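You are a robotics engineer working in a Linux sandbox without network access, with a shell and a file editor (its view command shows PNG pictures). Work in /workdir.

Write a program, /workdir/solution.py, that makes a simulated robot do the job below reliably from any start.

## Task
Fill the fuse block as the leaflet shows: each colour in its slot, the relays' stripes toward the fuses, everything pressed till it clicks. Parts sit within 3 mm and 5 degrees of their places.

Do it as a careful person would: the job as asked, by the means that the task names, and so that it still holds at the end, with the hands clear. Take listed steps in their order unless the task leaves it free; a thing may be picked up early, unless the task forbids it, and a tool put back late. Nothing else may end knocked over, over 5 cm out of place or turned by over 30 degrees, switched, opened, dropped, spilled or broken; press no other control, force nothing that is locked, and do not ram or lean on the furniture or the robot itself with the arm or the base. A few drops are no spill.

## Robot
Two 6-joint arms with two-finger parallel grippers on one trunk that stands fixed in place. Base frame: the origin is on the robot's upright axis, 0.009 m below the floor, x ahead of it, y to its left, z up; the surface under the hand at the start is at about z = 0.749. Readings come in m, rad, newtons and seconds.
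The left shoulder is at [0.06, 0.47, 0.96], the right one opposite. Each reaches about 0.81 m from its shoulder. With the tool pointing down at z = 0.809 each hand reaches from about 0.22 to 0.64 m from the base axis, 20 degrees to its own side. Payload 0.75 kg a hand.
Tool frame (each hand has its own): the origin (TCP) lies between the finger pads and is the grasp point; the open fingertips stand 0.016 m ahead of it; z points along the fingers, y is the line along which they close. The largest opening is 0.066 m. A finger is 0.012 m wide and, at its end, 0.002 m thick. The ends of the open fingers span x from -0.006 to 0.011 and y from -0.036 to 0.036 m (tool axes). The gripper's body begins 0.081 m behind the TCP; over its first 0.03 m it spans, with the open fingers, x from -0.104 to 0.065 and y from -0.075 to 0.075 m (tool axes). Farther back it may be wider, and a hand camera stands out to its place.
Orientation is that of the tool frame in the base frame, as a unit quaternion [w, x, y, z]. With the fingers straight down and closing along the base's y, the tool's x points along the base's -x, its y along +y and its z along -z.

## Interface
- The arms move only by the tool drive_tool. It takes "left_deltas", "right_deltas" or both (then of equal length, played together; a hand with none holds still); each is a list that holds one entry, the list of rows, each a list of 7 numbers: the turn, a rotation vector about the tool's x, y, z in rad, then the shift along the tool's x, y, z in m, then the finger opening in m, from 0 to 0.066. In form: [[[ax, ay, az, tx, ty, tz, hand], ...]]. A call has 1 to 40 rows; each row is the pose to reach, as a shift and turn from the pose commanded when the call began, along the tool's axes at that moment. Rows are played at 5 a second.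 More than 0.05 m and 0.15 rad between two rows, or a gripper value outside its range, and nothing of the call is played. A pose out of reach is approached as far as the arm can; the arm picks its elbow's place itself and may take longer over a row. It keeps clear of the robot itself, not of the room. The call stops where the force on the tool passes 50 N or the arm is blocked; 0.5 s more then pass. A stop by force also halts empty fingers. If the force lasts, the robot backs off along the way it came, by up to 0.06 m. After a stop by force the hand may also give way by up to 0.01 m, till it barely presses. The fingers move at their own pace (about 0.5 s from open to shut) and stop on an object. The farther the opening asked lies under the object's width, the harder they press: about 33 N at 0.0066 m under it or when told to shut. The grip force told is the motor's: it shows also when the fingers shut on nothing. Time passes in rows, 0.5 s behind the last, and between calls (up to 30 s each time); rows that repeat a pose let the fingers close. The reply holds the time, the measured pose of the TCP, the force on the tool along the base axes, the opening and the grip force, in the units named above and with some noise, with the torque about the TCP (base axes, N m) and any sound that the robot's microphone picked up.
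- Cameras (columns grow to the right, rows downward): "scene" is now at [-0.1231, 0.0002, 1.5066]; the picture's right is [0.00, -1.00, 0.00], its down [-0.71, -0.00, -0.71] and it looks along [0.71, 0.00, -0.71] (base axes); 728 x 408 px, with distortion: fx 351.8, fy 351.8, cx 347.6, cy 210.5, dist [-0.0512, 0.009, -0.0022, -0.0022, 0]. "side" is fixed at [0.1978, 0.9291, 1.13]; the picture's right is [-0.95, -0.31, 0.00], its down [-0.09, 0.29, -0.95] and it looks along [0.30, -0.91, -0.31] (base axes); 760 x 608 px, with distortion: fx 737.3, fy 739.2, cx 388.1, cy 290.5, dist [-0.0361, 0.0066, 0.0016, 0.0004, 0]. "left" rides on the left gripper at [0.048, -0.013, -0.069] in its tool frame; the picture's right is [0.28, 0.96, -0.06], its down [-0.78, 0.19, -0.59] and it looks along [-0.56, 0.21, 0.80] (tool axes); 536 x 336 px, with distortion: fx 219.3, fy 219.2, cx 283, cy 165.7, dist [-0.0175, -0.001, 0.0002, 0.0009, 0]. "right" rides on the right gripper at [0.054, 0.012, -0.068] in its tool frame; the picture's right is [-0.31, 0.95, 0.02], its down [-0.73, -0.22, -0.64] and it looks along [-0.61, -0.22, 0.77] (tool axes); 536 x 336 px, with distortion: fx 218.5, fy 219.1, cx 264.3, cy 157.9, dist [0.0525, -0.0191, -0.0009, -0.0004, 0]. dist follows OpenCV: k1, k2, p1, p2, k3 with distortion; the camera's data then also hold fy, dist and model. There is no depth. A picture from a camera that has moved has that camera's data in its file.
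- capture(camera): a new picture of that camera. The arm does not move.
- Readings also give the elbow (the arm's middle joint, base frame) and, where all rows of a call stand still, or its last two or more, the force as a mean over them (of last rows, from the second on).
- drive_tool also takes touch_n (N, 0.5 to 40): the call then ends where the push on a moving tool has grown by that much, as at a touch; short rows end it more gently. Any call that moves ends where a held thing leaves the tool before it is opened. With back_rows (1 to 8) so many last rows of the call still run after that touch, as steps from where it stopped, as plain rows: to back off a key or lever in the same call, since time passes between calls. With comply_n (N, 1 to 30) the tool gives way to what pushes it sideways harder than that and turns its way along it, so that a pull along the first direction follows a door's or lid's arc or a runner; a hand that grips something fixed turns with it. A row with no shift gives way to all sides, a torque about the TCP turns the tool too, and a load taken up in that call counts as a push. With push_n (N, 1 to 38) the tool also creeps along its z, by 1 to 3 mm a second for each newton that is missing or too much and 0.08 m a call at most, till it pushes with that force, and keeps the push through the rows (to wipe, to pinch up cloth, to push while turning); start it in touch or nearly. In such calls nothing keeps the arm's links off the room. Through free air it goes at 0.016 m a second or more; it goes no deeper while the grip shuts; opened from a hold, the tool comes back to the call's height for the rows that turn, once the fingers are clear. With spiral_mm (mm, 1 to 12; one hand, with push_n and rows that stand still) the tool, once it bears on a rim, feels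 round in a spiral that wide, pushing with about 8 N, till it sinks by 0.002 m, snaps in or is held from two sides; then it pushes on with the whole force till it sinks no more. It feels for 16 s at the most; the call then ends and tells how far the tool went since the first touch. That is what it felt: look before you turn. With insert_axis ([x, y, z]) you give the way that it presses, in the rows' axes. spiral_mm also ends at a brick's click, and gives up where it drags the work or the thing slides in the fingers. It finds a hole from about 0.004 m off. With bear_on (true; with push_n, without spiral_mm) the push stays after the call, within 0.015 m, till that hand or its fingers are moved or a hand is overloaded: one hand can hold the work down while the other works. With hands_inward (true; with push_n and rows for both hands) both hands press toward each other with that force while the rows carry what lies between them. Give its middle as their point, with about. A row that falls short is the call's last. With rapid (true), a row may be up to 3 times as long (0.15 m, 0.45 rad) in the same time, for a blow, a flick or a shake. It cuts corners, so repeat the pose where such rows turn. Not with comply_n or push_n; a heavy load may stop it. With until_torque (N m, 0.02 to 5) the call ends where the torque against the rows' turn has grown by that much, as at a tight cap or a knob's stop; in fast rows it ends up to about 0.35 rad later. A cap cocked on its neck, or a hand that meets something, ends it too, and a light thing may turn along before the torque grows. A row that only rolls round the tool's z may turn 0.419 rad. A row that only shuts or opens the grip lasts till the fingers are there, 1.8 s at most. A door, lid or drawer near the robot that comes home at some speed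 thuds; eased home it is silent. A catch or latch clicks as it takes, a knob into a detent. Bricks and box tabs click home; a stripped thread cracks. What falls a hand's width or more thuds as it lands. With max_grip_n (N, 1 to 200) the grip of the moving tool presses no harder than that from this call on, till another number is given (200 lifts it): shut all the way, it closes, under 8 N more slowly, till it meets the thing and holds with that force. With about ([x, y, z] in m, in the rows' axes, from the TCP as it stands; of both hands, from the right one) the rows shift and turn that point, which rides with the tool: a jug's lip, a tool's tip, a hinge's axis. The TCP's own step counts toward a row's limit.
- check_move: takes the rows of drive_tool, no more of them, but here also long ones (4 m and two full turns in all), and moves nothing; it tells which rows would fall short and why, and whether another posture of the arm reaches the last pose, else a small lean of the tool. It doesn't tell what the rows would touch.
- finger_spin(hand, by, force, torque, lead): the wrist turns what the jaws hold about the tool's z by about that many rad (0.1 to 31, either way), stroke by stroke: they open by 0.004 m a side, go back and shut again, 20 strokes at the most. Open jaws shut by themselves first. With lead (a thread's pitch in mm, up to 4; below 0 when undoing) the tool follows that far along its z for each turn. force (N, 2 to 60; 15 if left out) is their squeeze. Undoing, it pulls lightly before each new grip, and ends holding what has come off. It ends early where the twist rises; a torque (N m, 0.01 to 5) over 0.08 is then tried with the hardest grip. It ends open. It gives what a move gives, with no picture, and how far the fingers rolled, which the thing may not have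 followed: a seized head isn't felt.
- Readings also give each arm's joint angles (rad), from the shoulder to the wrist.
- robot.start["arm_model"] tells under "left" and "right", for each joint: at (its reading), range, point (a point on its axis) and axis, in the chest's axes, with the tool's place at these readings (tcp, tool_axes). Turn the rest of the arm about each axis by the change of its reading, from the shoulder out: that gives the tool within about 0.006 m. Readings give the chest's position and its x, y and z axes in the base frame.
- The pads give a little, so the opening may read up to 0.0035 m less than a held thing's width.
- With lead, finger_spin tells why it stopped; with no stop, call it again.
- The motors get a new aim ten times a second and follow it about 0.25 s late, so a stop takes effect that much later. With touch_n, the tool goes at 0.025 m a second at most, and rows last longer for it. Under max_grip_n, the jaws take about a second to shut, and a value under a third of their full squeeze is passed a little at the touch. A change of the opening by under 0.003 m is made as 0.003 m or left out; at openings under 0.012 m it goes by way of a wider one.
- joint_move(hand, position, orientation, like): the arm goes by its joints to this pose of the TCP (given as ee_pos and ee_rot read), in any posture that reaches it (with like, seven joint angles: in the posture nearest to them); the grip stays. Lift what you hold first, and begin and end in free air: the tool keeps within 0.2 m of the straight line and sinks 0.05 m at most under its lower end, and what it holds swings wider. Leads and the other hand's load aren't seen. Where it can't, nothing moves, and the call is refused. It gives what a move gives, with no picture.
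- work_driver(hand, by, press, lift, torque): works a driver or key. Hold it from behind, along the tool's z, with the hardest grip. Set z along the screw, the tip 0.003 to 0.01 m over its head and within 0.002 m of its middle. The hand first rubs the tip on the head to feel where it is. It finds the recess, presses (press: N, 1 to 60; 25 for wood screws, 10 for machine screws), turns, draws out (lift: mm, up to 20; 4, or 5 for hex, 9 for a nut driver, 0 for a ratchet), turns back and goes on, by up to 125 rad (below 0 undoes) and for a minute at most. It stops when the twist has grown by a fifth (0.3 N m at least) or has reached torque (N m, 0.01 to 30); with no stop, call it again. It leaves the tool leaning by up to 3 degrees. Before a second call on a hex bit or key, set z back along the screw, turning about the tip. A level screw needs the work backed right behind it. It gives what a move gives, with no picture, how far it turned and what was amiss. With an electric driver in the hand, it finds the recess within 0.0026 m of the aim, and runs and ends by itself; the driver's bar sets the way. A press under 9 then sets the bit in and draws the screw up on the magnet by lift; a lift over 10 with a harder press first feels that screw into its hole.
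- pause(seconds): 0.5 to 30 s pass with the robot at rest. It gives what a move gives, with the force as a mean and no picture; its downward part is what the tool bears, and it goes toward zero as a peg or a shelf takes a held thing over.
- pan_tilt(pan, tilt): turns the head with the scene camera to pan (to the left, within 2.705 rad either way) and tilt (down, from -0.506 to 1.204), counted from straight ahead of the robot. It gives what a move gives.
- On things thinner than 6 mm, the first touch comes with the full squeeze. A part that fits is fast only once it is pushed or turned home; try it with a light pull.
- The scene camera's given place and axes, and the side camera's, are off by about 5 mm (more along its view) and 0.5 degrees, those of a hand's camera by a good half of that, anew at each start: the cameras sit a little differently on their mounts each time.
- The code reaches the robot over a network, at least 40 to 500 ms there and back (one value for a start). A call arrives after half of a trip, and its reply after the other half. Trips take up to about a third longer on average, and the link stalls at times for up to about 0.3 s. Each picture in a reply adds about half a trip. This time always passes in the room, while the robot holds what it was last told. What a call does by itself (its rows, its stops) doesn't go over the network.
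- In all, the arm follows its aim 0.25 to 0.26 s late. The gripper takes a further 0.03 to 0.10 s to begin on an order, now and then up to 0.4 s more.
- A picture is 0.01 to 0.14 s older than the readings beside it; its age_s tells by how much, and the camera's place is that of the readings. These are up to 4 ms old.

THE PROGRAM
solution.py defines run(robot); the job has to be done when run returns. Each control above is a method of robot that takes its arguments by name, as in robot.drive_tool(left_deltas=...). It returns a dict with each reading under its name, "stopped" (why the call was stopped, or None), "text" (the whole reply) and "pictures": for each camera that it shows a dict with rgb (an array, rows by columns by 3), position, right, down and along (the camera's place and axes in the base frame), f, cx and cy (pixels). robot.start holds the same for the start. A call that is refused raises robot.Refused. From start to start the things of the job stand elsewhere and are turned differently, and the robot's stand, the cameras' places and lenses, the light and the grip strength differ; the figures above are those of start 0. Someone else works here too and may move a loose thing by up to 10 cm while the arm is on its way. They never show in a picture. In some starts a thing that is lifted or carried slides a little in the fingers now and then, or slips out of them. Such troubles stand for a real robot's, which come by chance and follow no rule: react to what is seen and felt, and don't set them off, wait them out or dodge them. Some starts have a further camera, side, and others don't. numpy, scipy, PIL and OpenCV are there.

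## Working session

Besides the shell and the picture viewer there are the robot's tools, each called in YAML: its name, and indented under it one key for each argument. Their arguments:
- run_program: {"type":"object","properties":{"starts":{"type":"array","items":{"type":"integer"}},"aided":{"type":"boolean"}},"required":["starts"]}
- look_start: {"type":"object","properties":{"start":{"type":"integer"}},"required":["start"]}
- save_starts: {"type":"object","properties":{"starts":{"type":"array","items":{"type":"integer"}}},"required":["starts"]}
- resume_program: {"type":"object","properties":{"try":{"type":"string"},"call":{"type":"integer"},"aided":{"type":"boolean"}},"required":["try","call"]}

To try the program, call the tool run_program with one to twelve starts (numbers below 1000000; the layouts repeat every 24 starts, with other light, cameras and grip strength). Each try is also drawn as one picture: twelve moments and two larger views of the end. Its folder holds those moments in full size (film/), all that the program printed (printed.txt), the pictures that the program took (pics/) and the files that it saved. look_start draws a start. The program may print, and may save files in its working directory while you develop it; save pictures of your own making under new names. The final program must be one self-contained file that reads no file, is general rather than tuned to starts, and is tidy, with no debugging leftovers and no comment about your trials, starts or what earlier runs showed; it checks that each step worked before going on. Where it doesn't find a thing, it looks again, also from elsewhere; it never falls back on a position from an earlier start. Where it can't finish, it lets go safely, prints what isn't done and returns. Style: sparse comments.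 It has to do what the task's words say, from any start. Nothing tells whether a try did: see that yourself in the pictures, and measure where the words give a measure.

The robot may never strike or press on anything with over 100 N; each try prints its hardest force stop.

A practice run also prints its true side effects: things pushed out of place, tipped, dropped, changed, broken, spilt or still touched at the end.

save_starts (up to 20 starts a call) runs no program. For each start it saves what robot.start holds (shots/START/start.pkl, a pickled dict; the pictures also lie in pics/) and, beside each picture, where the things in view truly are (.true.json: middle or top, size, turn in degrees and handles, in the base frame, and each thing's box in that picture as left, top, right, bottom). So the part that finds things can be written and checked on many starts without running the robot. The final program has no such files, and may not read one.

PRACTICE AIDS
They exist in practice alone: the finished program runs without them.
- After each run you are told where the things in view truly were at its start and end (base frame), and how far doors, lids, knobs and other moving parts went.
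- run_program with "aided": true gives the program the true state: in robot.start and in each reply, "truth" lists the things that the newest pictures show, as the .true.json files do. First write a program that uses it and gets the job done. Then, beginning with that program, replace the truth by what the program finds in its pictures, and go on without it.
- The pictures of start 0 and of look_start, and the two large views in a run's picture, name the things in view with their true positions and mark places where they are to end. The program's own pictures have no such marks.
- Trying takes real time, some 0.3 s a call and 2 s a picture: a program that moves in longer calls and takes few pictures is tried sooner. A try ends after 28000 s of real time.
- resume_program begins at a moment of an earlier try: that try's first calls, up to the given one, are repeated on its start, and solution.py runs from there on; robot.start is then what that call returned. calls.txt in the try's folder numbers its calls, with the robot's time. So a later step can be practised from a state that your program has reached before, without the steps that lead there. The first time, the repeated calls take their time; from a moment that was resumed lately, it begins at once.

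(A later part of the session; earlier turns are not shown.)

View /workdir/v/a.png

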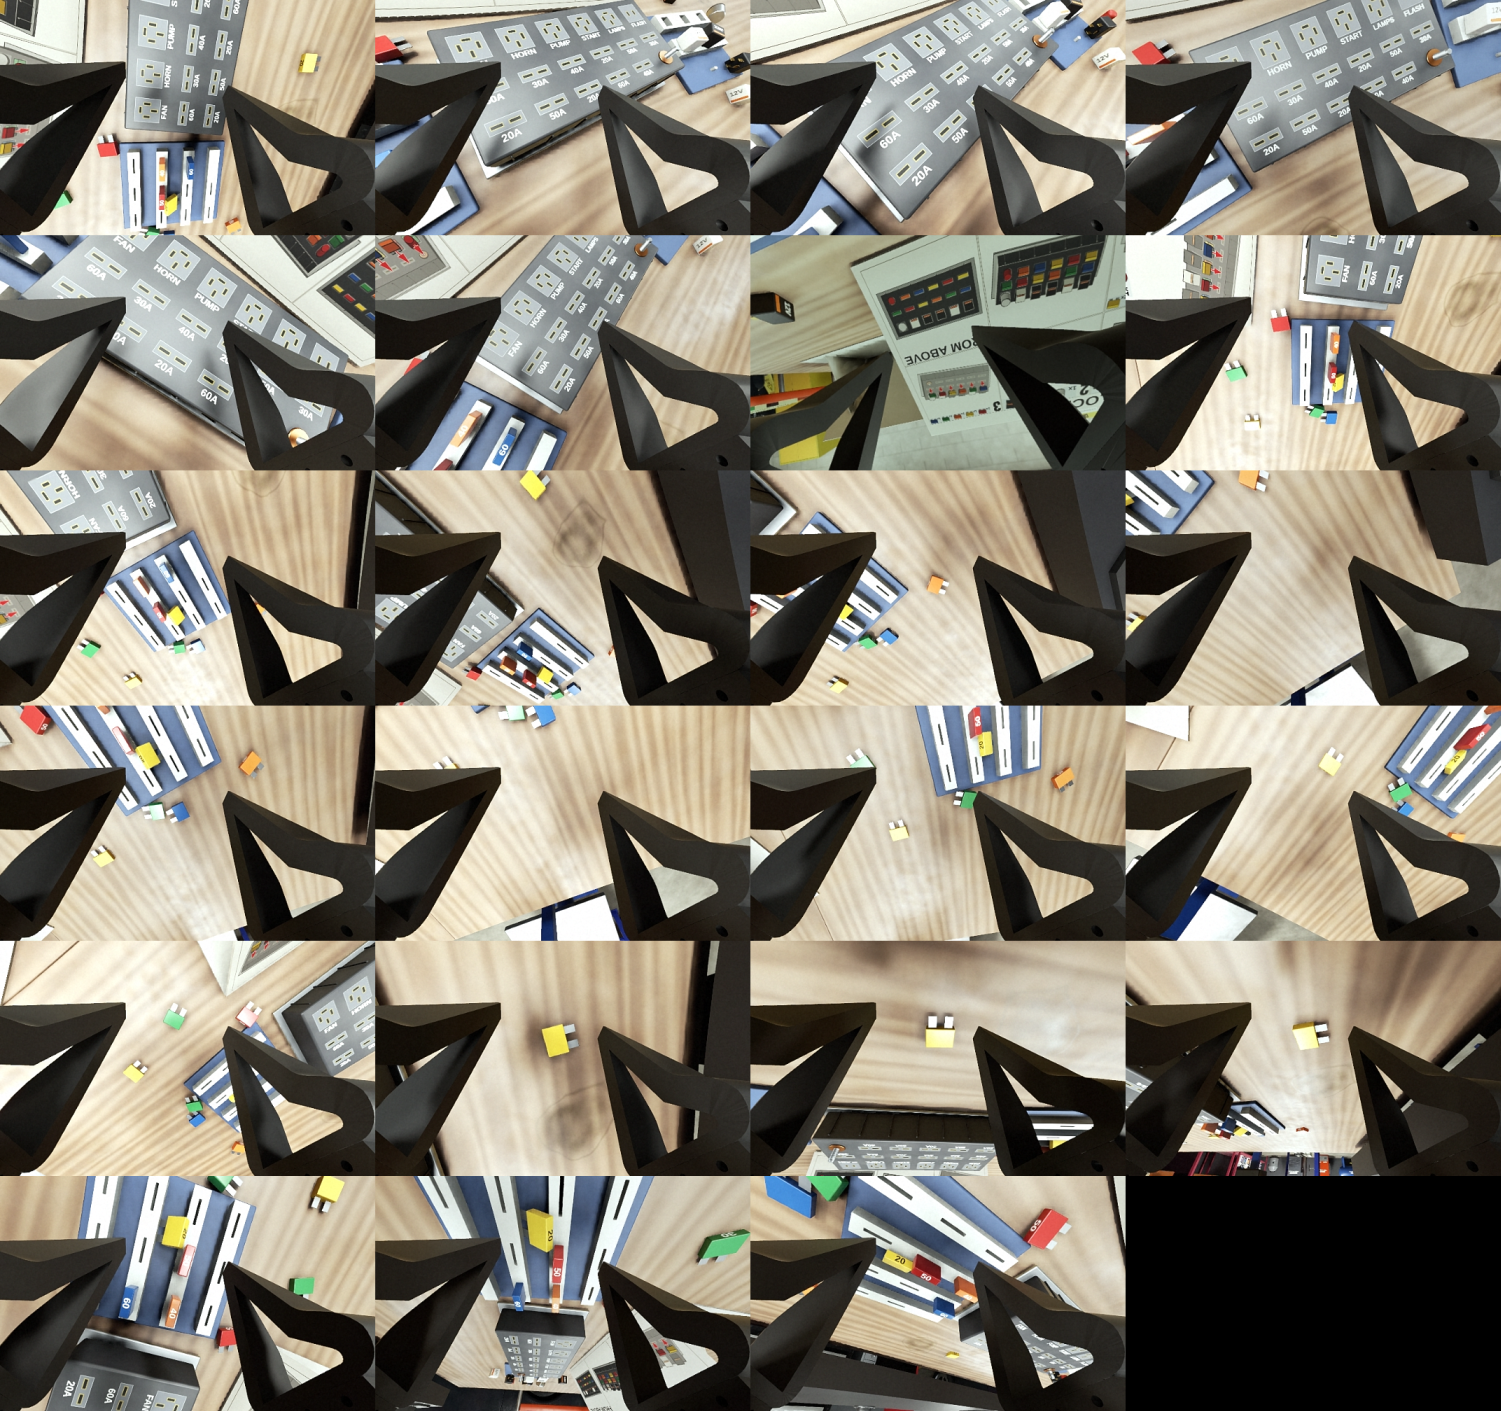

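```bash
cd /workdir && ls -la . src runs | head -80 && wc -l src/* && cat src/10_geometry.py src/15_shapes.py
```

```text
.:
total 123488
drwxr-xr-x  9 agent agent     4096 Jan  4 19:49 .
drwxr-xr-x 22 root  root      4096 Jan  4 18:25 ..
-rw-r--r--  1 agent agent      655 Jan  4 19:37 lib.py
-rw-r--r--  1 agent agent      553 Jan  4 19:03 lib0.py
-rw-r--r--  1 agent agent      830 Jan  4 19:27 mont.py
-rw-r--r--  1 agent agent 65867805 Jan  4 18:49 obs.pkl
-rw-r--r--  1 agent agent 60420209 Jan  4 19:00 obs2.pkl
drwxr-xr-x  3 agent agent     4096 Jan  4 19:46 old
drwxr-xr-x  2 agent agent     4096 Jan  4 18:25 pics
drwxr-xr-x 20 agent agent     4096 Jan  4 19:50 runs
drwxr-xr-x 28 agent agent     4096 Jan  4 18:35 shots
-rw-r--r--  1 agent agent    46597 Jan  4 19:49 solution.py
drwxr-xr-x  2 agent agent     4096 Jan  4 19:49 src
-rw-r--r--  1 agent agent      947 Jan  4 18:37 st.py
drwxr-xr-x  3 agent agent     4096 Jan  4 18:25 start0
-rw-r--r--  1 agent agent     1103 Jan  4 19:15 state0.py
-rw-r--r--  1 agent agent      175 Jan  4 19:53 t1.py
-rw-r--r--  1 agent agent      885 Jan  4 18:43 t2.py
-rw-r--r--  1 agent agent     1155 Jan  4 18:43 t3.py
-rw-r--r--  1 agent agent     1026 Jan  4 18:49 t4.py
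-rw-r--r--  1 agent agent     1955 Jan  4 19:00 t5.py
-rw-r--r--  1 agent agent     2961 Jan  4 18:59 t6.py
-rw-r--r--  1 agent agent      978 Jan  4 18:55 t7.py
-rw-r--r--  1 agent agent      955 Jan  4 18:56 t8.py
-rw-r--r--  1 agent agent     1906 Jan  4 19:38 tv.py
drwxr-xr-x  2 agent agent     4096 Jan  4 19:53 v
-rw-r--r--  1 agent agent      852 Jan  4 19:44 x1.py
-rw-r--r--  1 agent agent     1747 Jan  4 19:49 x2.py
-rw-r--r--  1 agent agent      227 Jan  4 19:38 xh.py

runs:
total 80
drwxr-xr-x 20 agent agent 4096 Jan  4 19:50 .
drwxr-xr-x  9 agent agent 4096 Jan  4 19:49 ..
drwxr-xr-x  4 agent agent 4096 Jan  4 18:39 003_start0
drwxr-xr-x  4 agent agent 4096 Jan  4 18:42 004_start0
drwxr-xr-x  4 agent agent 4096 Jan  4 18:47 005_start1
drwxr-xr-x  4 agent agent 4096 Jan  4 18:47 005_start14
drwxr-xr-x  4 agent agent 4096 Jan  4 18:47 005_start19
drwxr-xr-x  4 agent agent 4096 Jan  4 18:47 005_start34
drwxr-xr-x  4 agent agent 4096 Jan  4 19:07 006_start0
drwxr-xr-x  4 agent agent 4096 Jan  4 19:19 007_start0
drwxr-xr-x  4 agent agent 4096 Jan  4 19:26 008_start0
drwxr-xr-x  4 agent agent 4096 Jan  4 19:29 009_start0
drwxr-xr-x  4 agent agent 4096 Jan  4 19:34 010_start0
drwxr-xr-x  4 agent agent 4096 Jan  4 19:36 011_start0
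drwxr-xr-x  4 agent agent 4096 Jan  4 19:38 012_start0
drwxr-xr-x  4 agent agent 4096 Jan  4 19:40 013_start0
drwxr-xr-x  3 agent agent 4096 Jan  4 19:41 014_start0
drwxr-xr-x  3 agent agent 4096 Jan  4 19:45 015_start0
drwxr-xr-x  4 agent agent 4096 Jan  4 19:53 016_start11
drwxr-xr-x  4 agent agent 4096 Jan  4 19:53 016_start5

src:
total 60
drwxr-xr-x 2 agent agent  4096 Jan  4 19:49 .
drwxr-xr-x 9 agent agent  4096 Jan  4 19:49 ..
-rw-r--r-- 1 agent agent  6577 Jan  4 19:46 10_geometry.py
-rw-r--r-- 1 agent agent  8017 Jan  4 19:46 15_shapes.py
-rw-r--r-- 1 agent agent 10475 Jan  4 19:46 20_arm.py
-rw-r--r-- 1 agent agent  6228 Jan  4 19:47 30_block.py
-rw-r--r-- 1 agent agent 11598 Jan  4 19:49 40_rig.py
-rw-r--r-- 1 agent agent  1955 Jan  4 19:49 dbg.py
  192 src/10_geometry.py
  150 src/15_shapes.py
  206 src/20_arm.py
  123 src/30_block.py
  223 src/40_rig.py
   43 src/dbg.py
  937 total
"""Fills the fuse block as its leaflet shows."""
import copy
import functools
import itertools

import cv2
import numpy as np
from numpy.linalg import inv
from PIL import Image, ImageDraw, ImageFont
from scipy import ndimage
from scipy.optimize import least_squares, linear_sum_assignment
from scipy.spatial import ConvexHull
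from scipy.spatial.transform import Rotation

UP = np.array([0., 0., 1.])
DEG = np.pi / 180
MM = 0.001
AREA = np.array([[0.18, -0.66], [0.84, 0.66]])


# ---------------------------------------------------------------- geometry

def spin(axis, angle):
    i, j = (axis + 1) % 3, (axis + 2) % 3
    R = np.zeros(np.shape(angle) + (3, 3))
    R[..., axis, axis] = 1
    R[..., i, i] = R[..., j, j] = np.cos(angle)
    R[..., j, i], R[..., i, j] = np.sin(angle), -np.sin(angle)
    return R


rot_x, rot_y, rot_z = (functools.partial(spin, axis) for axis in range(3))


def rot(vector):
    return cv2.Rodrigues(np.array(vector, float))[0]


def turn_of(R):
    return Rotation.from_matrix(R).as_rotvec()


def pose(R=np.eye(3), p=(0, 0, 0)):
    T = np.zeros(np.broadcast_shapes(np.shape(R)[:-2], np.shape(p)[:-1]) + (4, 4))
    T[..., :3, :3], T[..., :3, 3], T[..., 3, 3] = R, p, 1
    return T


def nudge(x):
    return pose(rot(x[3:6]), x[:3])


def gap(A, B):
    """The nudge that takes pose A to pose B."""
    D = inv(A) @ B
    return np.r_[D[:3, 3], turn_of(D[:3, :3])]


def shifted(T, by):
    return pose(T[..., :3, :3], T[..., :3, 3] + by)


def apply(T, points):
    offset = T[..., :3, 3] if np.ndim(points) == 1 else T[..., None, :3, 3]
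    return np.asarray(points) @ T[..., :3, :3].swapaxes(-1, -2) + offset


def norm(v):
    return np.linalg.norm(v, axis=-1)


def unit(v):
    return v / (norm(v)[..., None] + 1e-12)


def wrap(a):
    return (a + np.pi) % (2 * np.pi) - np.pi


def heading(v):
    return np.arctan2(v[..., 1], v[..., 0])


def ramp(x, low, high):
    return np.clip((x - low) / (high - low), 0, 1)


def grid(*axes):
    return np.stack(np.meshgrid(*axes, indexing="ij"), -1).reshape(-1, len(axes))


def box(centre, half):
    return grid((-1, 1), (-1, 1), (-1, 1)) * half + centre


def jacobian(f, n, step=1e-5):
    f0 = f(np.zeros(n))
    return f0, np.stack([(f(e) - f0) / step for e in np.eye(n) * step], -1)


class View:
    """A picture with its camera's lens and pose."""
    _rays = {}

    def __init__(self, picture):
        self.rgb = np.ascontiguousarray(picture["rgb"])
        self.size = self.rgb.shape[:2]
        self.f = np.array([picture["f"], picture.get("fy", picture["f"])])
        self.c = np.array([picture["cx"], picture["cy"]]) - 0.5
        self.dist = np.array(picture.get("dist", np.zeros(5)), float)
        u, _, v = np.linalg.svd(np.array([picture["right"], picture["down"], picture["along"]]).T)
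        self.given = pose(u @ v, picture["position"])
        self.T = self.given
        self.hidden = np.zeros(self.size, np.uint8)

    def project(self, points, T=None):
        T = self.T if T is None else T
        c = (np.asarray(points) - T[:3, 3]) @ T[:3, :3]
        z = np.maximum(c[..., 2], 2e-3)
        x, y = c[..., 0] / z, c[..., 1] / z
        k1, k2, p1, p2 = self.dist[:4]
        r = np.minimum(x * x + y * y, 3.5)
        xs, ys = np.clip(x, -2, 2), np.clip(y, -2, 2)
        g = 1 + k1 * r + k2 * r * r
        return np.stack([x * g + 2 * p1 * xs * ys + p2 * (r + 2 * xs * xs),
                         y * g + p1 * (r + 2 * ys * ys) + 2 * p2 * xs * ys], -1) * self.f + self.c

    def ray(self, pixels):
        """Directions in the camera's axes."""
        n = (np.asarray(pixels, float) - self.c) / self.f
        n = cv2.undistortPointsIter(n.reshape(-1, 1, 2), np.eye(3), self.dist, None, None,
                                    (3, 20, 1e-8)).reshape(n.shape)
        return np.concatenate([n, np.ones(n.shape[:-1] + (1,))], -1)

    def fine_rays(self):
        key = (*self.f, *self.c)
        if key not in self._rays:
            v, u = (np.mgrid[:2 * self.size[0], :2 * self.size[1]] - 0.5) / 2
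            self._rays[key] = self.ray(np.stack([u, v], -1)).astype(np.float32)
        return self._rays[key]

    def at_height(self, pixels, z):
        d = self.ray(pixels) @ self.T[:3, :3].T
        return self.T[:3, 3] + d * ((z - self.T[2, 3]) / d[..., 2:])

    def cover(self, mask, points, T=None, value=1):
        """Paints the outline of a convex body."""
        T = self.T if T is None else T
        if ((points - T[:3, 3]) @ T[:3, 2]).max() > 0.005:
            hull = cv2.convexHull(np.clip(self.project(points, T), -3e4, 3e4).astype(np.float32))
            cv2.fillConvexPoly(mask, np.round(hull * 8).astype(np.int32), value, shift=3)

    def shows(self, pixels):
        return sample(self.hidden, pixels, 1, cv2.INTER_NEAREST) == 0

    def depth(self, points):
        return (points - self.T[:3, 3]) @ self.T[:3, 2]

    def placed(self, T):
        view = copy.copy(self)
        view.T = T
        return view

    def lab(self):
        soft = cv2.GaussianBlur(self.rgb.astype(np.float32) / 255, (0, 0), 0.6)
        return cv2.cvtColor(soft, cv2.COLOR_RGB2Lab)

    def edges(self):
        """How near each pixel is to an edge, for each of eight directions."""
        gx, gy = (cv2.Sobel(self.lab, cv2.CV_32F, *d, scale=1 / 8) for d in ((1, 0), (0, 1)))
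        angles = np.arange(8, dtype=np.float32) * np.pi / 8
        slopes = [norm(gx * np.cos(a) + gy * np.sin(a)) for a in angles]
        maps = []
        for i, (a, s) in enumerate(zip(angles, slopes)):
            near = [cv2.warpAffine(s, np.float32([[1, 0, k * np.cos(a)], [0, 1, k * np.sin(a)]]), self.size[::-1])
                    for k in (-1, 1, -3, 3)]
            crest = (s >= near[0]) & (s >= near[1]) & (s > 2 * slopes[i - 4]) & (self.hidden == 0)
            strength = ramp(s - np.minimum(near[2], near[3]), 0.7, 3) * crest
            maps.append(np.minimum(1, 3.8 * cv2.GaussianBlur(strength, (0, 0), 1.5)))
        return (np.where(self.hidden, 0.3, maps) * 255).astype(np.uint8)


def sample(image, pixels, outside=None, mode=cv2.INTER_LINEAR):
    pixels = np.asarray(pixels, np.float32)
    flat = pixels.reshape(-1, 2)
    n = len(flat)
    rows = np.pad(flat, ((0, -n % 256), (0, 0))).reshape(-1, 256, 2)
    border = cv2.BORDER_REPLICATE if outside is None else cv2.BORDER_CONSTANT
    out = cv2.remap(image, rows, None, mode, borderMode=border, borderValue=outside or 0)
    return out.reshape((-1,) + image.shape[2:])[:n].reshape(pixels.shape[:-1] + image.shape[2:])


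# ---------------------------------------------------------------- fitting shapes to pictures

class Shape:
    """Convex solids, as points along their edges; the first solid may hide the others."""

    def __init__(self, solids, spacing):
        self.solids = solids
        self.corners = np.concatenate(solids)
        self.planes = np.unique(ConvexHull(solids[0]).equations.round(6), axis=0)
        rows = []
        for k, corners in enumerate(solids):
            hull = ConvexHull(corners)
            for f, g in ((f, g) for f, others in enumerate(hull.neighbors) for g in others if f < g):
                normals = hull.equations[[f, g], :3]
                if normals[0] @ normals[1] < 0.9999:
                    a, b = corners[np.intersect1d(hull.simplices[f], hull.simplices[g])]
                    n = round(norm(b - a) / spacing)
                    rows += [(a + (b - a) * (i + 0.5) / n, unit(b - a), normals, k) for i in range(n)]
        self.points, self.along, self.normals, self.solid = (np.array(column) for column in zip(*rows))
        self.sharp = (self.normals[:, 0] * self.normals[:, 1]).sum(1) < 0.8

    def weights(self, eye):
        """How well each edge point shows from these places in the shape's frame."""
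        sight = unit(eye[..., None, :] - self.points)
        facing = np.einsum("...ni,nji->...nj", sight, self.normals)
        least = facing.min(-1)
        weight = np.where(least <= 0, facing.max(-1) > 0, 0.4 * self.sharp * ramp(least, 0.15, 0.4) * (self.solid == 0))
        rest = self.solid > 0
        speed = sight[..., rest, :] @ self.planes[:, :3].T + 1e-12
        time = -(self.points[rest] @ self.planes[:, :3].T + self.planes[:, 3] - 0.0003) / speed
        enter, leave = np.where(speed < 0, time, 0).max(-1, initial=0), np.where(speed > 0, time, 9).min(-1, initial=9)
        weight[..., rest] *= enter > leave
        return weight

    def boxes(self, T):
        return [(T @ pose(p=(s.max(0) + s.min(0)) / 2), np.ptp(s, axis=0) / 2) for s in self.solids]


def slab(x, y, z):
    """A box from its limits in millimetres; a single number stands for limits to both sides."""
    return grid(*((-a, a) if np.isscalar(a) else a for a in (x, y, z))) * MM


def drum(radius, z, sides=24):
    a, z = grid(np.arange(sides) * 2 * np.pi / sides, z).T
    return np.c_[radius * np.cos(a), radius * np.sin(a), z] * MM


def in_sight(points, eye, boxes):
    clear = np.ones(np.broadcast_shapes(np.shape(points), np.shape(eye))[:-1], bool)
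    for T, half in boxes:
        a = (points - T[:3, 3]) @ T[:3, :3]
        d = (eye - points) @ T[:3, :3] + 1e-12
        near, far = (-np.sign(d) * half - a) / d, (np.sign(d) * half - a) / d
        clear &= np.maximum(near.max(-1), 0.002 / norm(d)) > np.minimum(far.min(-1), 1)
    return clear


def outline(shape, view, T):
    """The edge points' pixels, normals and weights in a picture."""
    pixels = view.project(apply(T, shape.points))
    along = view.project(apply(T, shape.points + shape.along * MM)) - pixels
    length = norm(along) * view.depth(T[..., None, :3, 3]) / view.f[0] / MM
    return pixels, unit(along[..., ::-1] * [1, -1]), shape.weights(apply(inv(T), view.T[:3, 3])) * np.clip(length, 0, 1)


def rate(shape, views, poses, shifts=np.zeros((1, 3))):
    """How much of the outline lies near edges, for each pose and each small shift of it."""
    total = 0
    for view in views:
        pixels, normals, weight = outline(shape, view, poses)
        keep = np.arange(len(poses))[:, None], np.argsort(-weight, 1)[:, :max(1, (weight > 0.2).sum(1).max())]
        pixels, normals, weight = pixels[keep].astype(np.float32), normals[keep], weight[keep].astype(np.float32)
        centre = poses[:, None, :3, 3]
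        moves = (view.project(centre + shifts) - view.project(centre) + 0.5).astype(np.float32)
        h, w = view.size
        u, v = (np.clip(pixels[:, None, :, i] + moves[:, :, None, i], 0, n - 1).astype(np.int32) for i, n in enumerate((w, h)))
        layer = np.round(heading(normals) * 8 / np.pi).astype(np.int32) % 8
        near = view.edges.ravel()[(layer[:, None] * h + v) * w + u]
        total = total + (near @ weight[..., None])[..., 0] / (weight.sum(1, keepdims=True) + 1)
    return total / 255 / len(views)


def find_edges(view, pixels, normals, reach):
    """How far along its normal each point's edge lies, and how clear it is."""
    steps = np.arange(-reach - 3, reach + 3.1, 0.5)
    across = pixels[:, None] + normals[:, None] * steps[:, None]
    aside = normals[:, None, ::-1] * [1, -1]
    colour = sample(view.lab, np.array([across - aside, across, across + aside])).mean(0)
    slope = norm(colour[:, 2:] - colour[:, :-2])
    left, s, right = slope[:, 4:-6], slope[:, 5:-5], slope[:, 6:-4]
    height = (s - np.minimum(slope[:, :-10], slope[:, 10:])) * (s >= left) * (s >= right)
    steps = steps[6:-6]
    best = np.arange(len(pixels)), (np.sqrt(np.clip(height, 0, 12)) * np.exp(-0.7 * (steps / reach) ** 2)).argmax(1)
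    between = (right - left)[best] / np.maximum((2 * s - left - right)[best], 1e-3) / 4
    return steps[best[1]] + np.clip(between, -0.25, 0.25), ramp(height[best], 0.6, 2.5)


def refine(shape, views, T, spread, prior=None, boxes=(), reaches=(4, 3, 2, 2), play=0.0007):
    """Pulls a pose onto the edges in the pictures; returns it with the share of its outline that was found."""
    prior = T if prior is None else prior
    slips = np.zeros((len(views), 2))
    scales = np.array([v.f[0] / max(v.depth(T[:3, 3]), 0.02) for v in views])
    stiffness = np.r_[spread, np.repeat(play * scales, 2)] ** -2.0
    clear = [in_sight(apply(T, shape.points), v.T[:3, 3], boxes) for v in views]
    for reach in reaches:
        A = np.diag(stiffness)
        b = stiffness * np.r_[prior[:3, 3] - T[:3, 3], turn_of(prior[:3, :3] @ T[:3, :3].T), -slips.ravel()]
        found, total = 0, 3
        for k, view in enumerate(views):
            pixels, normals, weight = outline(shape, view, T)
            use = (weight > 0.1) & clear[k] & view.shows(pixels)
            if not use.any():
                continue
            normals, weight, points = normals[use], weight[use], apply(T, shape.points[use])
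            miss, strength = find_edges(view, pixels[use] + slips[k], normals, reach)
            c = (points - view.T[:3, 3]) @ view.T[:3, :3]
            pull = np.c_[normals, -(normals * c[:, :2]).sum(1) / c[:, 2]] @ view.T[:3, :3].T * view.f[0] / c[:, 2:]
            J = np.zeros((len(points), len(b)))
            J[:, :6], J[:, 6 + 2 * k:8 + 2 * k] = np.c_[pull, np.cross(points - T[:3, 3], pull)], normals
            trust = weight * strength / (1 + (miss / (0.35 * reach)) ** 2) / 0.5 ** 2
            A, b = A + J.T * trust @ J, b + J.T @ (trust * miss)
            found, total = found + weight * strength @ np.exp(-0.5 * miss ** 2), total + weight.sum()
        x = np.linalg.solve(A, b)
        T, slips = pose(rot(x[3:6]) @ T[:3, :3], T[:3, 3] + x[:3]), slips + x[6:].reshape(-1, 2)
    return T, found / total


def find_pattern(image, pattern, turns):
    """Where and at which turn a pattern correlates best with an image: score, pixel, turn."""
    n = int(norm(np.array(pattern.shape))) | 1
    image = cv2.copyMakeBorder(image, *[n // 2] * 4, cv2.BORDER_CONSTANT)
    centre = (np.array(pattern.shape[::-1]) - 1) / 2
    results = []
    for turn in turns:
        R = rot_z(turn)[:2, :2]
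        turned = cv2.warpAffine(pattern, np.c_[R, n // 2 - R @ centre], (n, n))
        _, score, _, pixel = cv2.minMaxLoc(cv2.matchTemplate(image, turned, cv2.TM_CCORR))
        results.append((score, pixel, turn))
    return max(results)


def ground_plan(view, image, z, step):
    """An image of a view, redrawn on a level over the work area, and where that is seen."""
    xs, ys = (np.arange(a, b, step) for a, b in AREA.T)
    points = grid([z], ys, xs)[:, ::-1].reshape(len(ys), len(xs), 3)
    pixels = view.project(points)
    return sample(image, pixels), view.shows(pixels) & (view.depth(points) > 0.02)
```

```bash
cd /workdir && cat src/20_arm.py src/30_block.py
```

```text
# ---------------------------------------------------------------- the arms

UPPER_ARM, FOREARM, HAND = np.hypot(0.3, 0.05955), 0.3, 0.1997
ELBOW_BEND = np.arctan2(0.05955, 0.3)
TOOL_AXES = np.array([[0, 0, 1.], [0, 1, 0], [-1, 0, 0]])
JOINTS = [0, 1, 3, 4, 5, 6]
TICK = 2 * np.pi / 4096
OPEN = 0.066
# Spread of an arm's unknown errors: joint zeros, camera mount, base, elbow axis, wrist axis.
ARM_SPREAD = np.r_[[0.014] * 3, [0.04] * 3, [0.003] * 3, [0.005] * 3,
                   [0.0025] * 3, [0.003] * 2, [0.002] * 4]
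SAG = np.array([0, 2.0, 2.0, 8, 7, 0]) * 1e-3
STICK = np.array([5, 4.9, 5.5, 4.5, 3.8, 5.5]) * 1e-3
STICK_PER_LOAD = np.array([0, 0.9, 0.9, 0, 0, 0]) * 1e-3
# A finger's sections: z, least and most x, inner and outer y.
FINGER = np.array([(16, -5, 6, 0, 1), (-23, -17, 19, 3, 21), (-45, -26, 27, 4, 28), (-81, -24, 24, 5, 28)]) * MM


def finger_points(depths, across=2):
    sections = np.array([np.interp(depths, FINGER[::-1, 0], column) for column in FINGER[::-1].T]).T
    return np.concatenate([grid(np.linspace(a, b, across), (c, d), [z]) for z, a, b, c, d in sections])


FINGER_BALLS = np.r_[np.insert(finger_points(np.arange(16, -9, -4) * MM, 3), 3, 0, 1),
                     np.insert(finger_points(np.array([-15, -23, -33, -45, -60]) * MM, 4), 3, 0.002, 1)]
HAND_BALLS = np.r_[grid((-17, 8), np.linspace(-66, 66, 9), [-91], [15]), grid([-101], (-18, 0, 18), [-97], [5]),
                   grid([-109], (-18, 18), [-117], [5]), grid((-85, -50, -12), [0], [-118], [25]),
                   [(30, 0, -88, 12), (0, 0, -160, 40)]] * MM


class Trouble(Exception):
    """A step did not work."""


class Arm:
    """Kinematics and motion; makes up for the joints' sag and friction."""

    def __init__(self, robot, name):
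        self.robot, self.name = robot, name
        self.side = -1 if name == "left" else 1
        model = robot.start["arm_model"][name]
        self.shoulder = np.array(model["point"][1]) + robot.start["chest position"]
        self.low, self.high = np.array(model["range"])[JOINTS].T
        self.error = np.zeros(len(ARM_SPREAD))
        self.way = np.zeros(6)
        self.grip, self.parked = OPEN, False
        self.read(robot.start)
        self.aim, self.in_step = self.q, False
        self.mount = inv(self.nominal(self.q)) @ View(robot.start["pictures"][name]).given

    def chain(self, q, error=np.zeros(len(ARM_SPREAD))):
        """The joints' points and axes, and the tool's pose."""
        s, o, q = self.side, self.shoulder + error[12:15], np.moveaxis(q + error[:6], -1, 0)
        base = rot([*error[15:17], 0]) @ rot_z(s * q[0])
        elbow = o + (base @ rot_y(q[1] + ELBOW_BEND))[..., 2] * UPPER_ARM * (1 + error[19])
        fore = base @ rot_y(q[1] + q[2] - np.pi / 2) @ rot_z(error[17])
        wrist = elbow + fore[..., 0] * FOREARM * (1 + error[20])
        rolled = fore @ rot_x(s * q[3]) @ rot_z(error[18])
        hand = rolled @ rot_y(q[4]) @ rot_x(s * q[5])
        axes = s * UP, base[..., 1], base[..., 1], s * fore[..., 0], rolled[..., 1], s * hand[..., 0]
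        return (o, o, elbow, wrist, wrist, wrist), axes, pose(hand @ TOOL_AXES, wrist + hand[..., 0] * HAND)

    def nominal(self, q):
        return self.chain(q)[2]

    def tool(self, q=None, error=None):
        return self.chain(self.q if q is None else q, self.error if error is None else error)[2]

    def eye(self, error=None):
        """The camera's pose in the tool frame."""
        return self.mount @ nudge((self.error if error is None else error)[6:12])

    def rates(self, q, point=None):
        """Speed of a point on the tool, and the tool's spin, for each joint."""
        points, axes, tool = map(np.array, self.chain(q))
        return np.r_[np.cross(axes, (tool[:3, 3] if point is None else point) - points).T, axes.T]

    def load(self, q):
        """Gravity's torque on the joints."""
        p, axes, tool = map(np.array, self.chain(q))
        torque = np.zeros(6)
        for mass, centre, n in ((1.156, p[1] + 0.68 * (p[2] - p[1]), 2), (1.42, p[2] + 0.6 * (p[3] - p[2]), 3),
                                (0.8, p[3] + 0.095 * tool[:3, 2] - 0.019 * tool[:3, 0], 6)):
            lever = centre - p[:n]
            torque[:n] += 9.81 * mass * (lever[:, 0] * axes[:n, 1] - lever[:, 1] * axes[:n, 0])
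        return torque

    def _inverse(self, T):
        w = T[..., :3, 3] - T[..., :3, 2] * HAND - self.shoulder
        a, b = UPPER_ARM, FOREARM
        d = np.clip(norm(w), 0.05, a + b - 1e-6)
        q1 = np.arctan2(norm(w[..., :2]), w[..., 2]) - np.arccos((a * a + d * d - b * b) / (2 * a * d)) - ELBOW_BEND
        q2 = np.pi - np.arccos((a * a + b * b - d * d) / (2 * a * b)) + ELBOW_BEND
        M = rot_y(np.pi / 2 - q1 - q2) @ rot_z(-heading(w)) @ T[..., :3, :3] @ TOOL_AXES.T
        return np.stack([self.side * heading(w), q1, q2, self.side * np.arctan2(M[..., 1, 0], -M[..., 2, 0]),
                         np.arccos(np.clip(M[..., 0, 0], -1, 1)), self.side * np.arctan2(M[..., 0, 1], M[..., 0, 2])], -1)

    def slack(self, q):
        """How far a posture is from the joints' ends, a straight elbow and a straight wrist (rad)."""
        ends = np.minimum(q - self.low, self.high - q).min(-1)
        return np.minimum(ends, np.minimum((q[..., 2] - ELBOW_BEND - 0.1) / 4, (q[..., 4] - 0.1) / 2))

    def solve(self, T, rounds=2):
        """The joint readings at which the tool truly is at T; they have no slack if it can't get there."""
        aim = shifted(T, -self.error[12:15])
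        for _ in range(rounds):
            aim = aim @ inv(self.tool(self._inverse(aim) - self.error[:6])) @ T
        return self._inverse(aim) - self.error[:6]

    def body(self, q, opening, held=()):
        """Balls that make up the hand, what it holds and the forearm: centres and radii."""
        points, _, tool = self.chain(q, self.error)
        finger = FINGER_BALLS + [0, opening / 2, 0, 0]
        lens = [[*apply(self.eye(), [0, 0, -0.008]), 0.016]]
        balls = np.concatenate([finger, finger * [1, -1, 1, 1], HAND_BALLS, lens, np.pad(np.reshape(held, (-1, 3)), ((0, 0), (0, 1)))])
        fore = points[3][..., None, :] + (points[2] - points[3])[..., None, :] * np.linspace(0, 0.75, 6)[:, None]
        return np.concatenate([apply(tool, balls[:, :3]), fore], -2), np.r_[balls[:, 3], [0.04] * 6]

    def read(self, reply):
        n = self.name
        q = np.array(reply[n + "_joint angles"])[JOINTS]
        J = self.rates(q)[:3]
        miss = reply[n + "_ee_pos"] - self.nominal(q)[:3, 3]
        self.q = q + J.T @ np.linalg.solve(J @ J.T + 0.05 * np.eye(3), miss)
        self.width = reply[n + "_gripper_width"]

    def command(self, q, way=0):
        """What to ask of the motors so that joints moving this way come to rest at q."""
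        load = self.load(q)
        return q - SAG * load + way * (STICK + STICK_PER_LOAD * abs(load))

    def restart(self, q):
        """A joint move, after which the commanded posture is known exactly."""
        q = self.command(q)
        T = self.nominal(q)
        x, y, z, w = Rotation.from_matrix(T[:3, :3]).as_quat().tolist()
        try:
            self.read(self.robot.joint_move(hand=self.name, position=T[:3, 3].tolist(), orientation=[w, x, y, z],
                                            like=np.insert(q, 2, 0).tolist()))
        except self.robot.Refused:
            return
        self.aim, self.way, self.in_step = q, np.zeros(6), True

    def send(self, aims, **options):
        """Plays commanded postures; returns the reply."""
        for i in range(0, len(aims), 40):
            start = self.nominal(self.aim)
            poses = [self.nominal(q) for q in aims[i:i + 40]]
            steps = np.array([gap(a, b) for a, b in zip([start] + poses, poses)])
            if norm(steps[:, :3]).max() > 0.048 or norm(steps[:, 3:]).max() > 0.14:
                options["rapid"] = True
            rows = [np.roll(gap(start, T), 3).tolist() + [float(self.grip)] for T in poses]
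            self.reply = self.robot.drive_tool(**{self.name + "_deltas": [rows]}, **options)
            self.read(self.reply)
            self.aim = aims[i:i + 40][-1]
            if self.reply["stopped"] or "now the measured" in self.reply["text"]:
                self.aim, self.in_step = self.q, False
                break
        return self.reply

    def follow(self, path, **options):
        aims, q = [], self.q
        for target in path:
            moved = abs(target - q) > 0.55 * TICK
            self.way = np.where(moved, np.sign(target - q), self.way * 0.6)
            q = np.where(moved, target, q)
            aims.append(self.command(target, self.way))
        return self.send(aims, **options)

    def line(self, T, step=0.012, **options):
        """Moves the tool straight to T."""
        start = self.tool()
        x = gap(start, T)
        n = int(np.ceil(max(norm(x[:3]), norm(x[3:]) * 0.15) / step * 1.5)) + 1
        path = self.solve(np.array([start @ nudge(x * np.sin(np.pi / 2 * (i + 1) / n)) for i in range(n)]))
        if self.slack(path[-1]) < 0 or abs(path[-1] - self.q).max() > 2:
            raise Trouble("out of reach")
        return self.follow(path, **options)

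    def swing(self, postures, pace=1.0):
        """Moves by the joints through these postures."""
        knots = np.array([self.q] + list(postures))
        cost = [max(abs(b - a).max() / 0.3, norm(self.rates(a)[3:] @ (b - a)) / 0.3, norm(self.rates(b)[3:] @ (b - a)) / 0.3,
                    norm(self.rates(a)[:3] @ (b - a)) / 0.07, norm(self.rates(b)[:3] @ (b - a)) / 0.07, 1e-6) / pace
                for a, b in zip(knots, knots[1:])]
        at = np.r_[0, np.cumsum(cost)]
        n = int(np.ceil(at[-1] + 2))
        speed = np.minimum(1, np.minimum(np.arange(1, n + 1) / 2, (np.arange(n, 0, -1) - 0.7) / 2.5))
        times = np.cumsum(speed) / speed.sum() * at[-1]
        reply = self.follow(np.array([np.interp(times, at, k) for k in knots.T]).T)
        if reply["stopped"]:
            raise Trouble(reply["stopped"])
        if not self.in_step or abs(self.q - knots[-1]).max() > 0.15:
            self.restart(knots[-1])

    def jaws(self, opening, **options):
        self.grip = opening
        return self.send([self.aim], **options)


def tool_turn(direction, tilt, camera_on_top=True):
    """Fingers leaning from straight down toward a direction."""
    flip = np.diag([1., -1, -1]) if camera_on_top else np.diag([-1., 1, -1])
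    return rot_z(direction) @ rot_y(-tilt) @ flip


# ---------------------------------------------------------------- the block

BLOCK_HEIGHT = 0.0515
BLOCK = Shape([slab(140.5, 67, (-51.5, 0)), slab(150, 75, (-51.5, -47))], 0.01)
SEATS = np.array([((c - 2.5) * 0.045, y, 0) for y in (0.0411, -0.0052, -0.0411) for c in range(6)])
LABELS = "FAN HORN PUMP START LAMPS FLASH 60A 30A 40A 20A 50A 30A 20A 50A 20A 60A 40A".split()
PRINT_STEP = 0.00025
PRINT_CORNER = np.array([-0.15, -0.075])


def draw_print():
    """The print on the block's top, and its patches (x, y, half width, half height)."""
    X, Y = np.meshgrid(*(np.arange(c, -c, PRINT_STEP) for c in PRINT_CORNER))
    shade, patches = np.full(X.shape, 0.4, np.float32), []
    font = ImageFont.load_default(60)

    def paint(x, y, w, h, grey):
        a = np.clip((w / 2 - abs(X - x)) / PRINT_STEP + 0.5, 0, 1) * np.clip((h / 2 - abs(Y - y)) / PRINT_STEP + 0.5, 0, 1)
        shade[:] += a * (grey - shade)

    for i, ((x, y, _), label) in enumerate(zip(SEATS, LABELS)):
        w, h = (0.0313, 0.0313) if i < 6 else (0.0323, 0.0123)
        paint(x, y, w, h, 0.7)
        paint(x, y, w - 0.0012, h - 0.0012, 0.56)
        if i < 5:
            slots = [(0, 8.7, 7.2, 2.2), (-8.3, 1, 2.2, 7.2), (8.3, 1, 2.2, 7.2), (0, -7.9, 2.2, 7.2)]
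        elif i == 5:
            slots = [(-5.9, 0, 2.2, 7.2), (5.9, 0, 2.2, 7.2)]
        else:
            slots = [(-7.9, 0, 9.4, 2.2), (7.9, 0, 9.4, 2.2)]
        for a, b, sw, sh in np.array(slots) / 1000:
            paint(x + a, y + b, sw + 0.002, sh + 0.002, 0.62)
            paint(x + a, y + b, sw, sh, 0.25)
        patches.append((x, y, w / 2 + 0.003, h / 2 + 0.0015))

        width = (0.0176, 0.0256, 0.026, 0.0292, 0.029, 0.0284, 0.0156)[min(i, 6)]
        centre = np.array([x - 0.0004 * (i > 5), y - h / 2 - 0.0055])
        canvas = Image.new("L", (300, 90))
        ImageDraw.Draw(canvas).text((10, 5), label, 255, font, stroke_width=2)
        size = round(width / PRINT_STEP), round(0.0062 / PRINT_STEP)
        word = cv2.resize(np.array(canvas.crop(canvas.getbbox())), size, interpolation=cv2.INTER_AREA)[::-1]
        u, v = np.round((centre - PRINT_CORNER) / PRINT_STEP - (np.array(size) - 1) / 2).astype(int)
        shade[v:v + size[1], u:u + size[0]] += 0.42 / 255 * word
        patches.append((centre[0], centre[1] - 0.0003, width / 2 + 0.003, 0.0048))
    return shade, np.array(patches)


PRINT, PATCHES = draw_print()


def peak(score):
    """The highest point of a score map, between its cells, or None at its rim."""
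    v, u = np.unravel_index(score.argmax(), score.shape)
    if not (0 < v < score.shape[0] - 1 and 0 < u < score.shape[1] - 1):
        return None
    n = score[v - 1:v + 2, u - 1:u + 2].astype(float)
    twist = (n[2, 2] + n[0, 0] - n[0, 2] - n[2, 0]) / 4
    curve = -np.array([[n[1, 0] + n[1, 2] - 2 * n[1, 1], twist], [twist, n[0, 1] + n[2, 1] - 2 * n[1, 1]]])
    if np.linalg.eigvalsh(curve)[0] < 1e-3:
        return None
    return np.array([u, v]) + np.clip(np.linalg.solve(curve, [n[1, 2] - n[1, 0], n[2, 1] - n[0, 1]]) / 2, -1, 1)


def match_print(view, T, bodies, reach, least):
    """Finds the print's patches near where a camera at T (block frame) would see them."""
    d = view.fine_rays() @ T[:3, :3].T.astype(np.float32)
    where = (T[:2, 3] - PRINT_CORNER - T[2, 3] * d[..., :2] / np.minimum(d[..., 2:], -1e-3)) / PRINT_STEP
    soft = cv2.GaussianBlur(PRINT, (0, 0), max(0.5, T[2, 3] / view.f[0] / PRINT_STEP / 4))
    drawn = cv2.remap(soft, where.astype(np.float32), None, cv2.INTER_LINEAR, borderMode=cv2.BORDER_REPLICATE)
    drawn = cv2.GaussianBlur(cv2.resize(drawn, view.size[::-1], interpolation=cv2.INTER_AREA), (0, 0), 0.8)
    grey = cv2.GaussianBlur(view.rgb.astype(np.float32).mean(2), (0, 0), 0.5)
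    grey = cv2.copyMakeBorder(grey, *[reach] * 4, cv2.BORDER_REPLICATE)
    hidden = view.hidden.copy()
    for body in bodies:
        view.cover(hidden, body, T)
    hidden[[0, -1]] = hidden[:, [0, -1]] = 1
    clear = 1 - cv2.dilate(hidden, np.ones((5, 5), np.uint8))
    found = []
    for x, y, a, b in PATCHES:
        corners = np.array([[x - a, y - b, 0], [x + a, y - b, 0], [x + a, y + b, 0], [x - a, y + b, 0]])
        if ((corners - T[:3, 3]) @ T[:3, 2]).min() < 0.01:
            continue
        mask = np.zeros(view.size, np.uint8)
        view.cover(mask, corners, T)
        mask &= clear
        if cv2.countNonZero(mask) < max(40, 0.55 * cv2.contourArea(view.project(corners, T).astype(np.float32))):
            continue
        u, v, w, h = cv2.boundingRect(mask)
        score = cv2.matchTemplate(grey[v:v + h + 2 * reach, u:u + w + 2 * reach], drawn[v:v + h, u:u + w],
                                  cv2.TM_CCOEFF_NORMED, mask=mask[v:v + h, u:u + w].astype(np.float32))
        score = np.nan_to_num(score, posinf=0, neginf=0)
        score[score > 1.001] = 0
        best = peak(score)
        if best is not None and score.max() > least:
            found.append((x, y, 0, *(view.project([x, y, 0], T) + best - reach)))
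    return np.array(found).reshape(-1, 5)


def track_block(view, guess, bodies=(), reaches=(20, 5, 3)):
    """The camera's pose in the block's frame, how sure it is, and the number of patches that agree."""
    T = guess
    for reach in reaches:
        found = match_print(view, T, bodies, reach, 0.6 if reach > 10 else 0.72)
        if reach > 10 and len(found):
            flow = found[:, 3:] - view.project(found[:, :3], T)
            alike = norm(flow[:, None] - flow) < 8
            found = found[alike[alike.sum(1).argmax()]]
        if len(found) < 3:
            return None, None, 0

        def misses(x, T=T, found=found):
            return np.r_[(view.project(found[:, :3], T @ nudge(x)) - found[:, 3:]).ravel() / 0.25,
                         gap(guess, T @ nudge(x)) / ([0.03] * 3 + [0.1] * 3)]

        fit = least_squares(misses, np.zeros(6), loss="cauchy", f_scale=reach / 2, x_scale=[0.001] * 3 + [0.01] * 3)
        T = T @ nudge(fit.x)
    good = found[norm(view.project(found[:, :3], T) - found[:, 3:]) < 0.7]
    if len(good) < 3:
        return None, None, 0
    J = jacobian(lambda x: view.project(good[:, :3], T @ nudge(x)).ravel() / 0.25, 6)[1]
    return T, np.linalg.inv(J.T @ J + np.eye(6)), len(good)
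```

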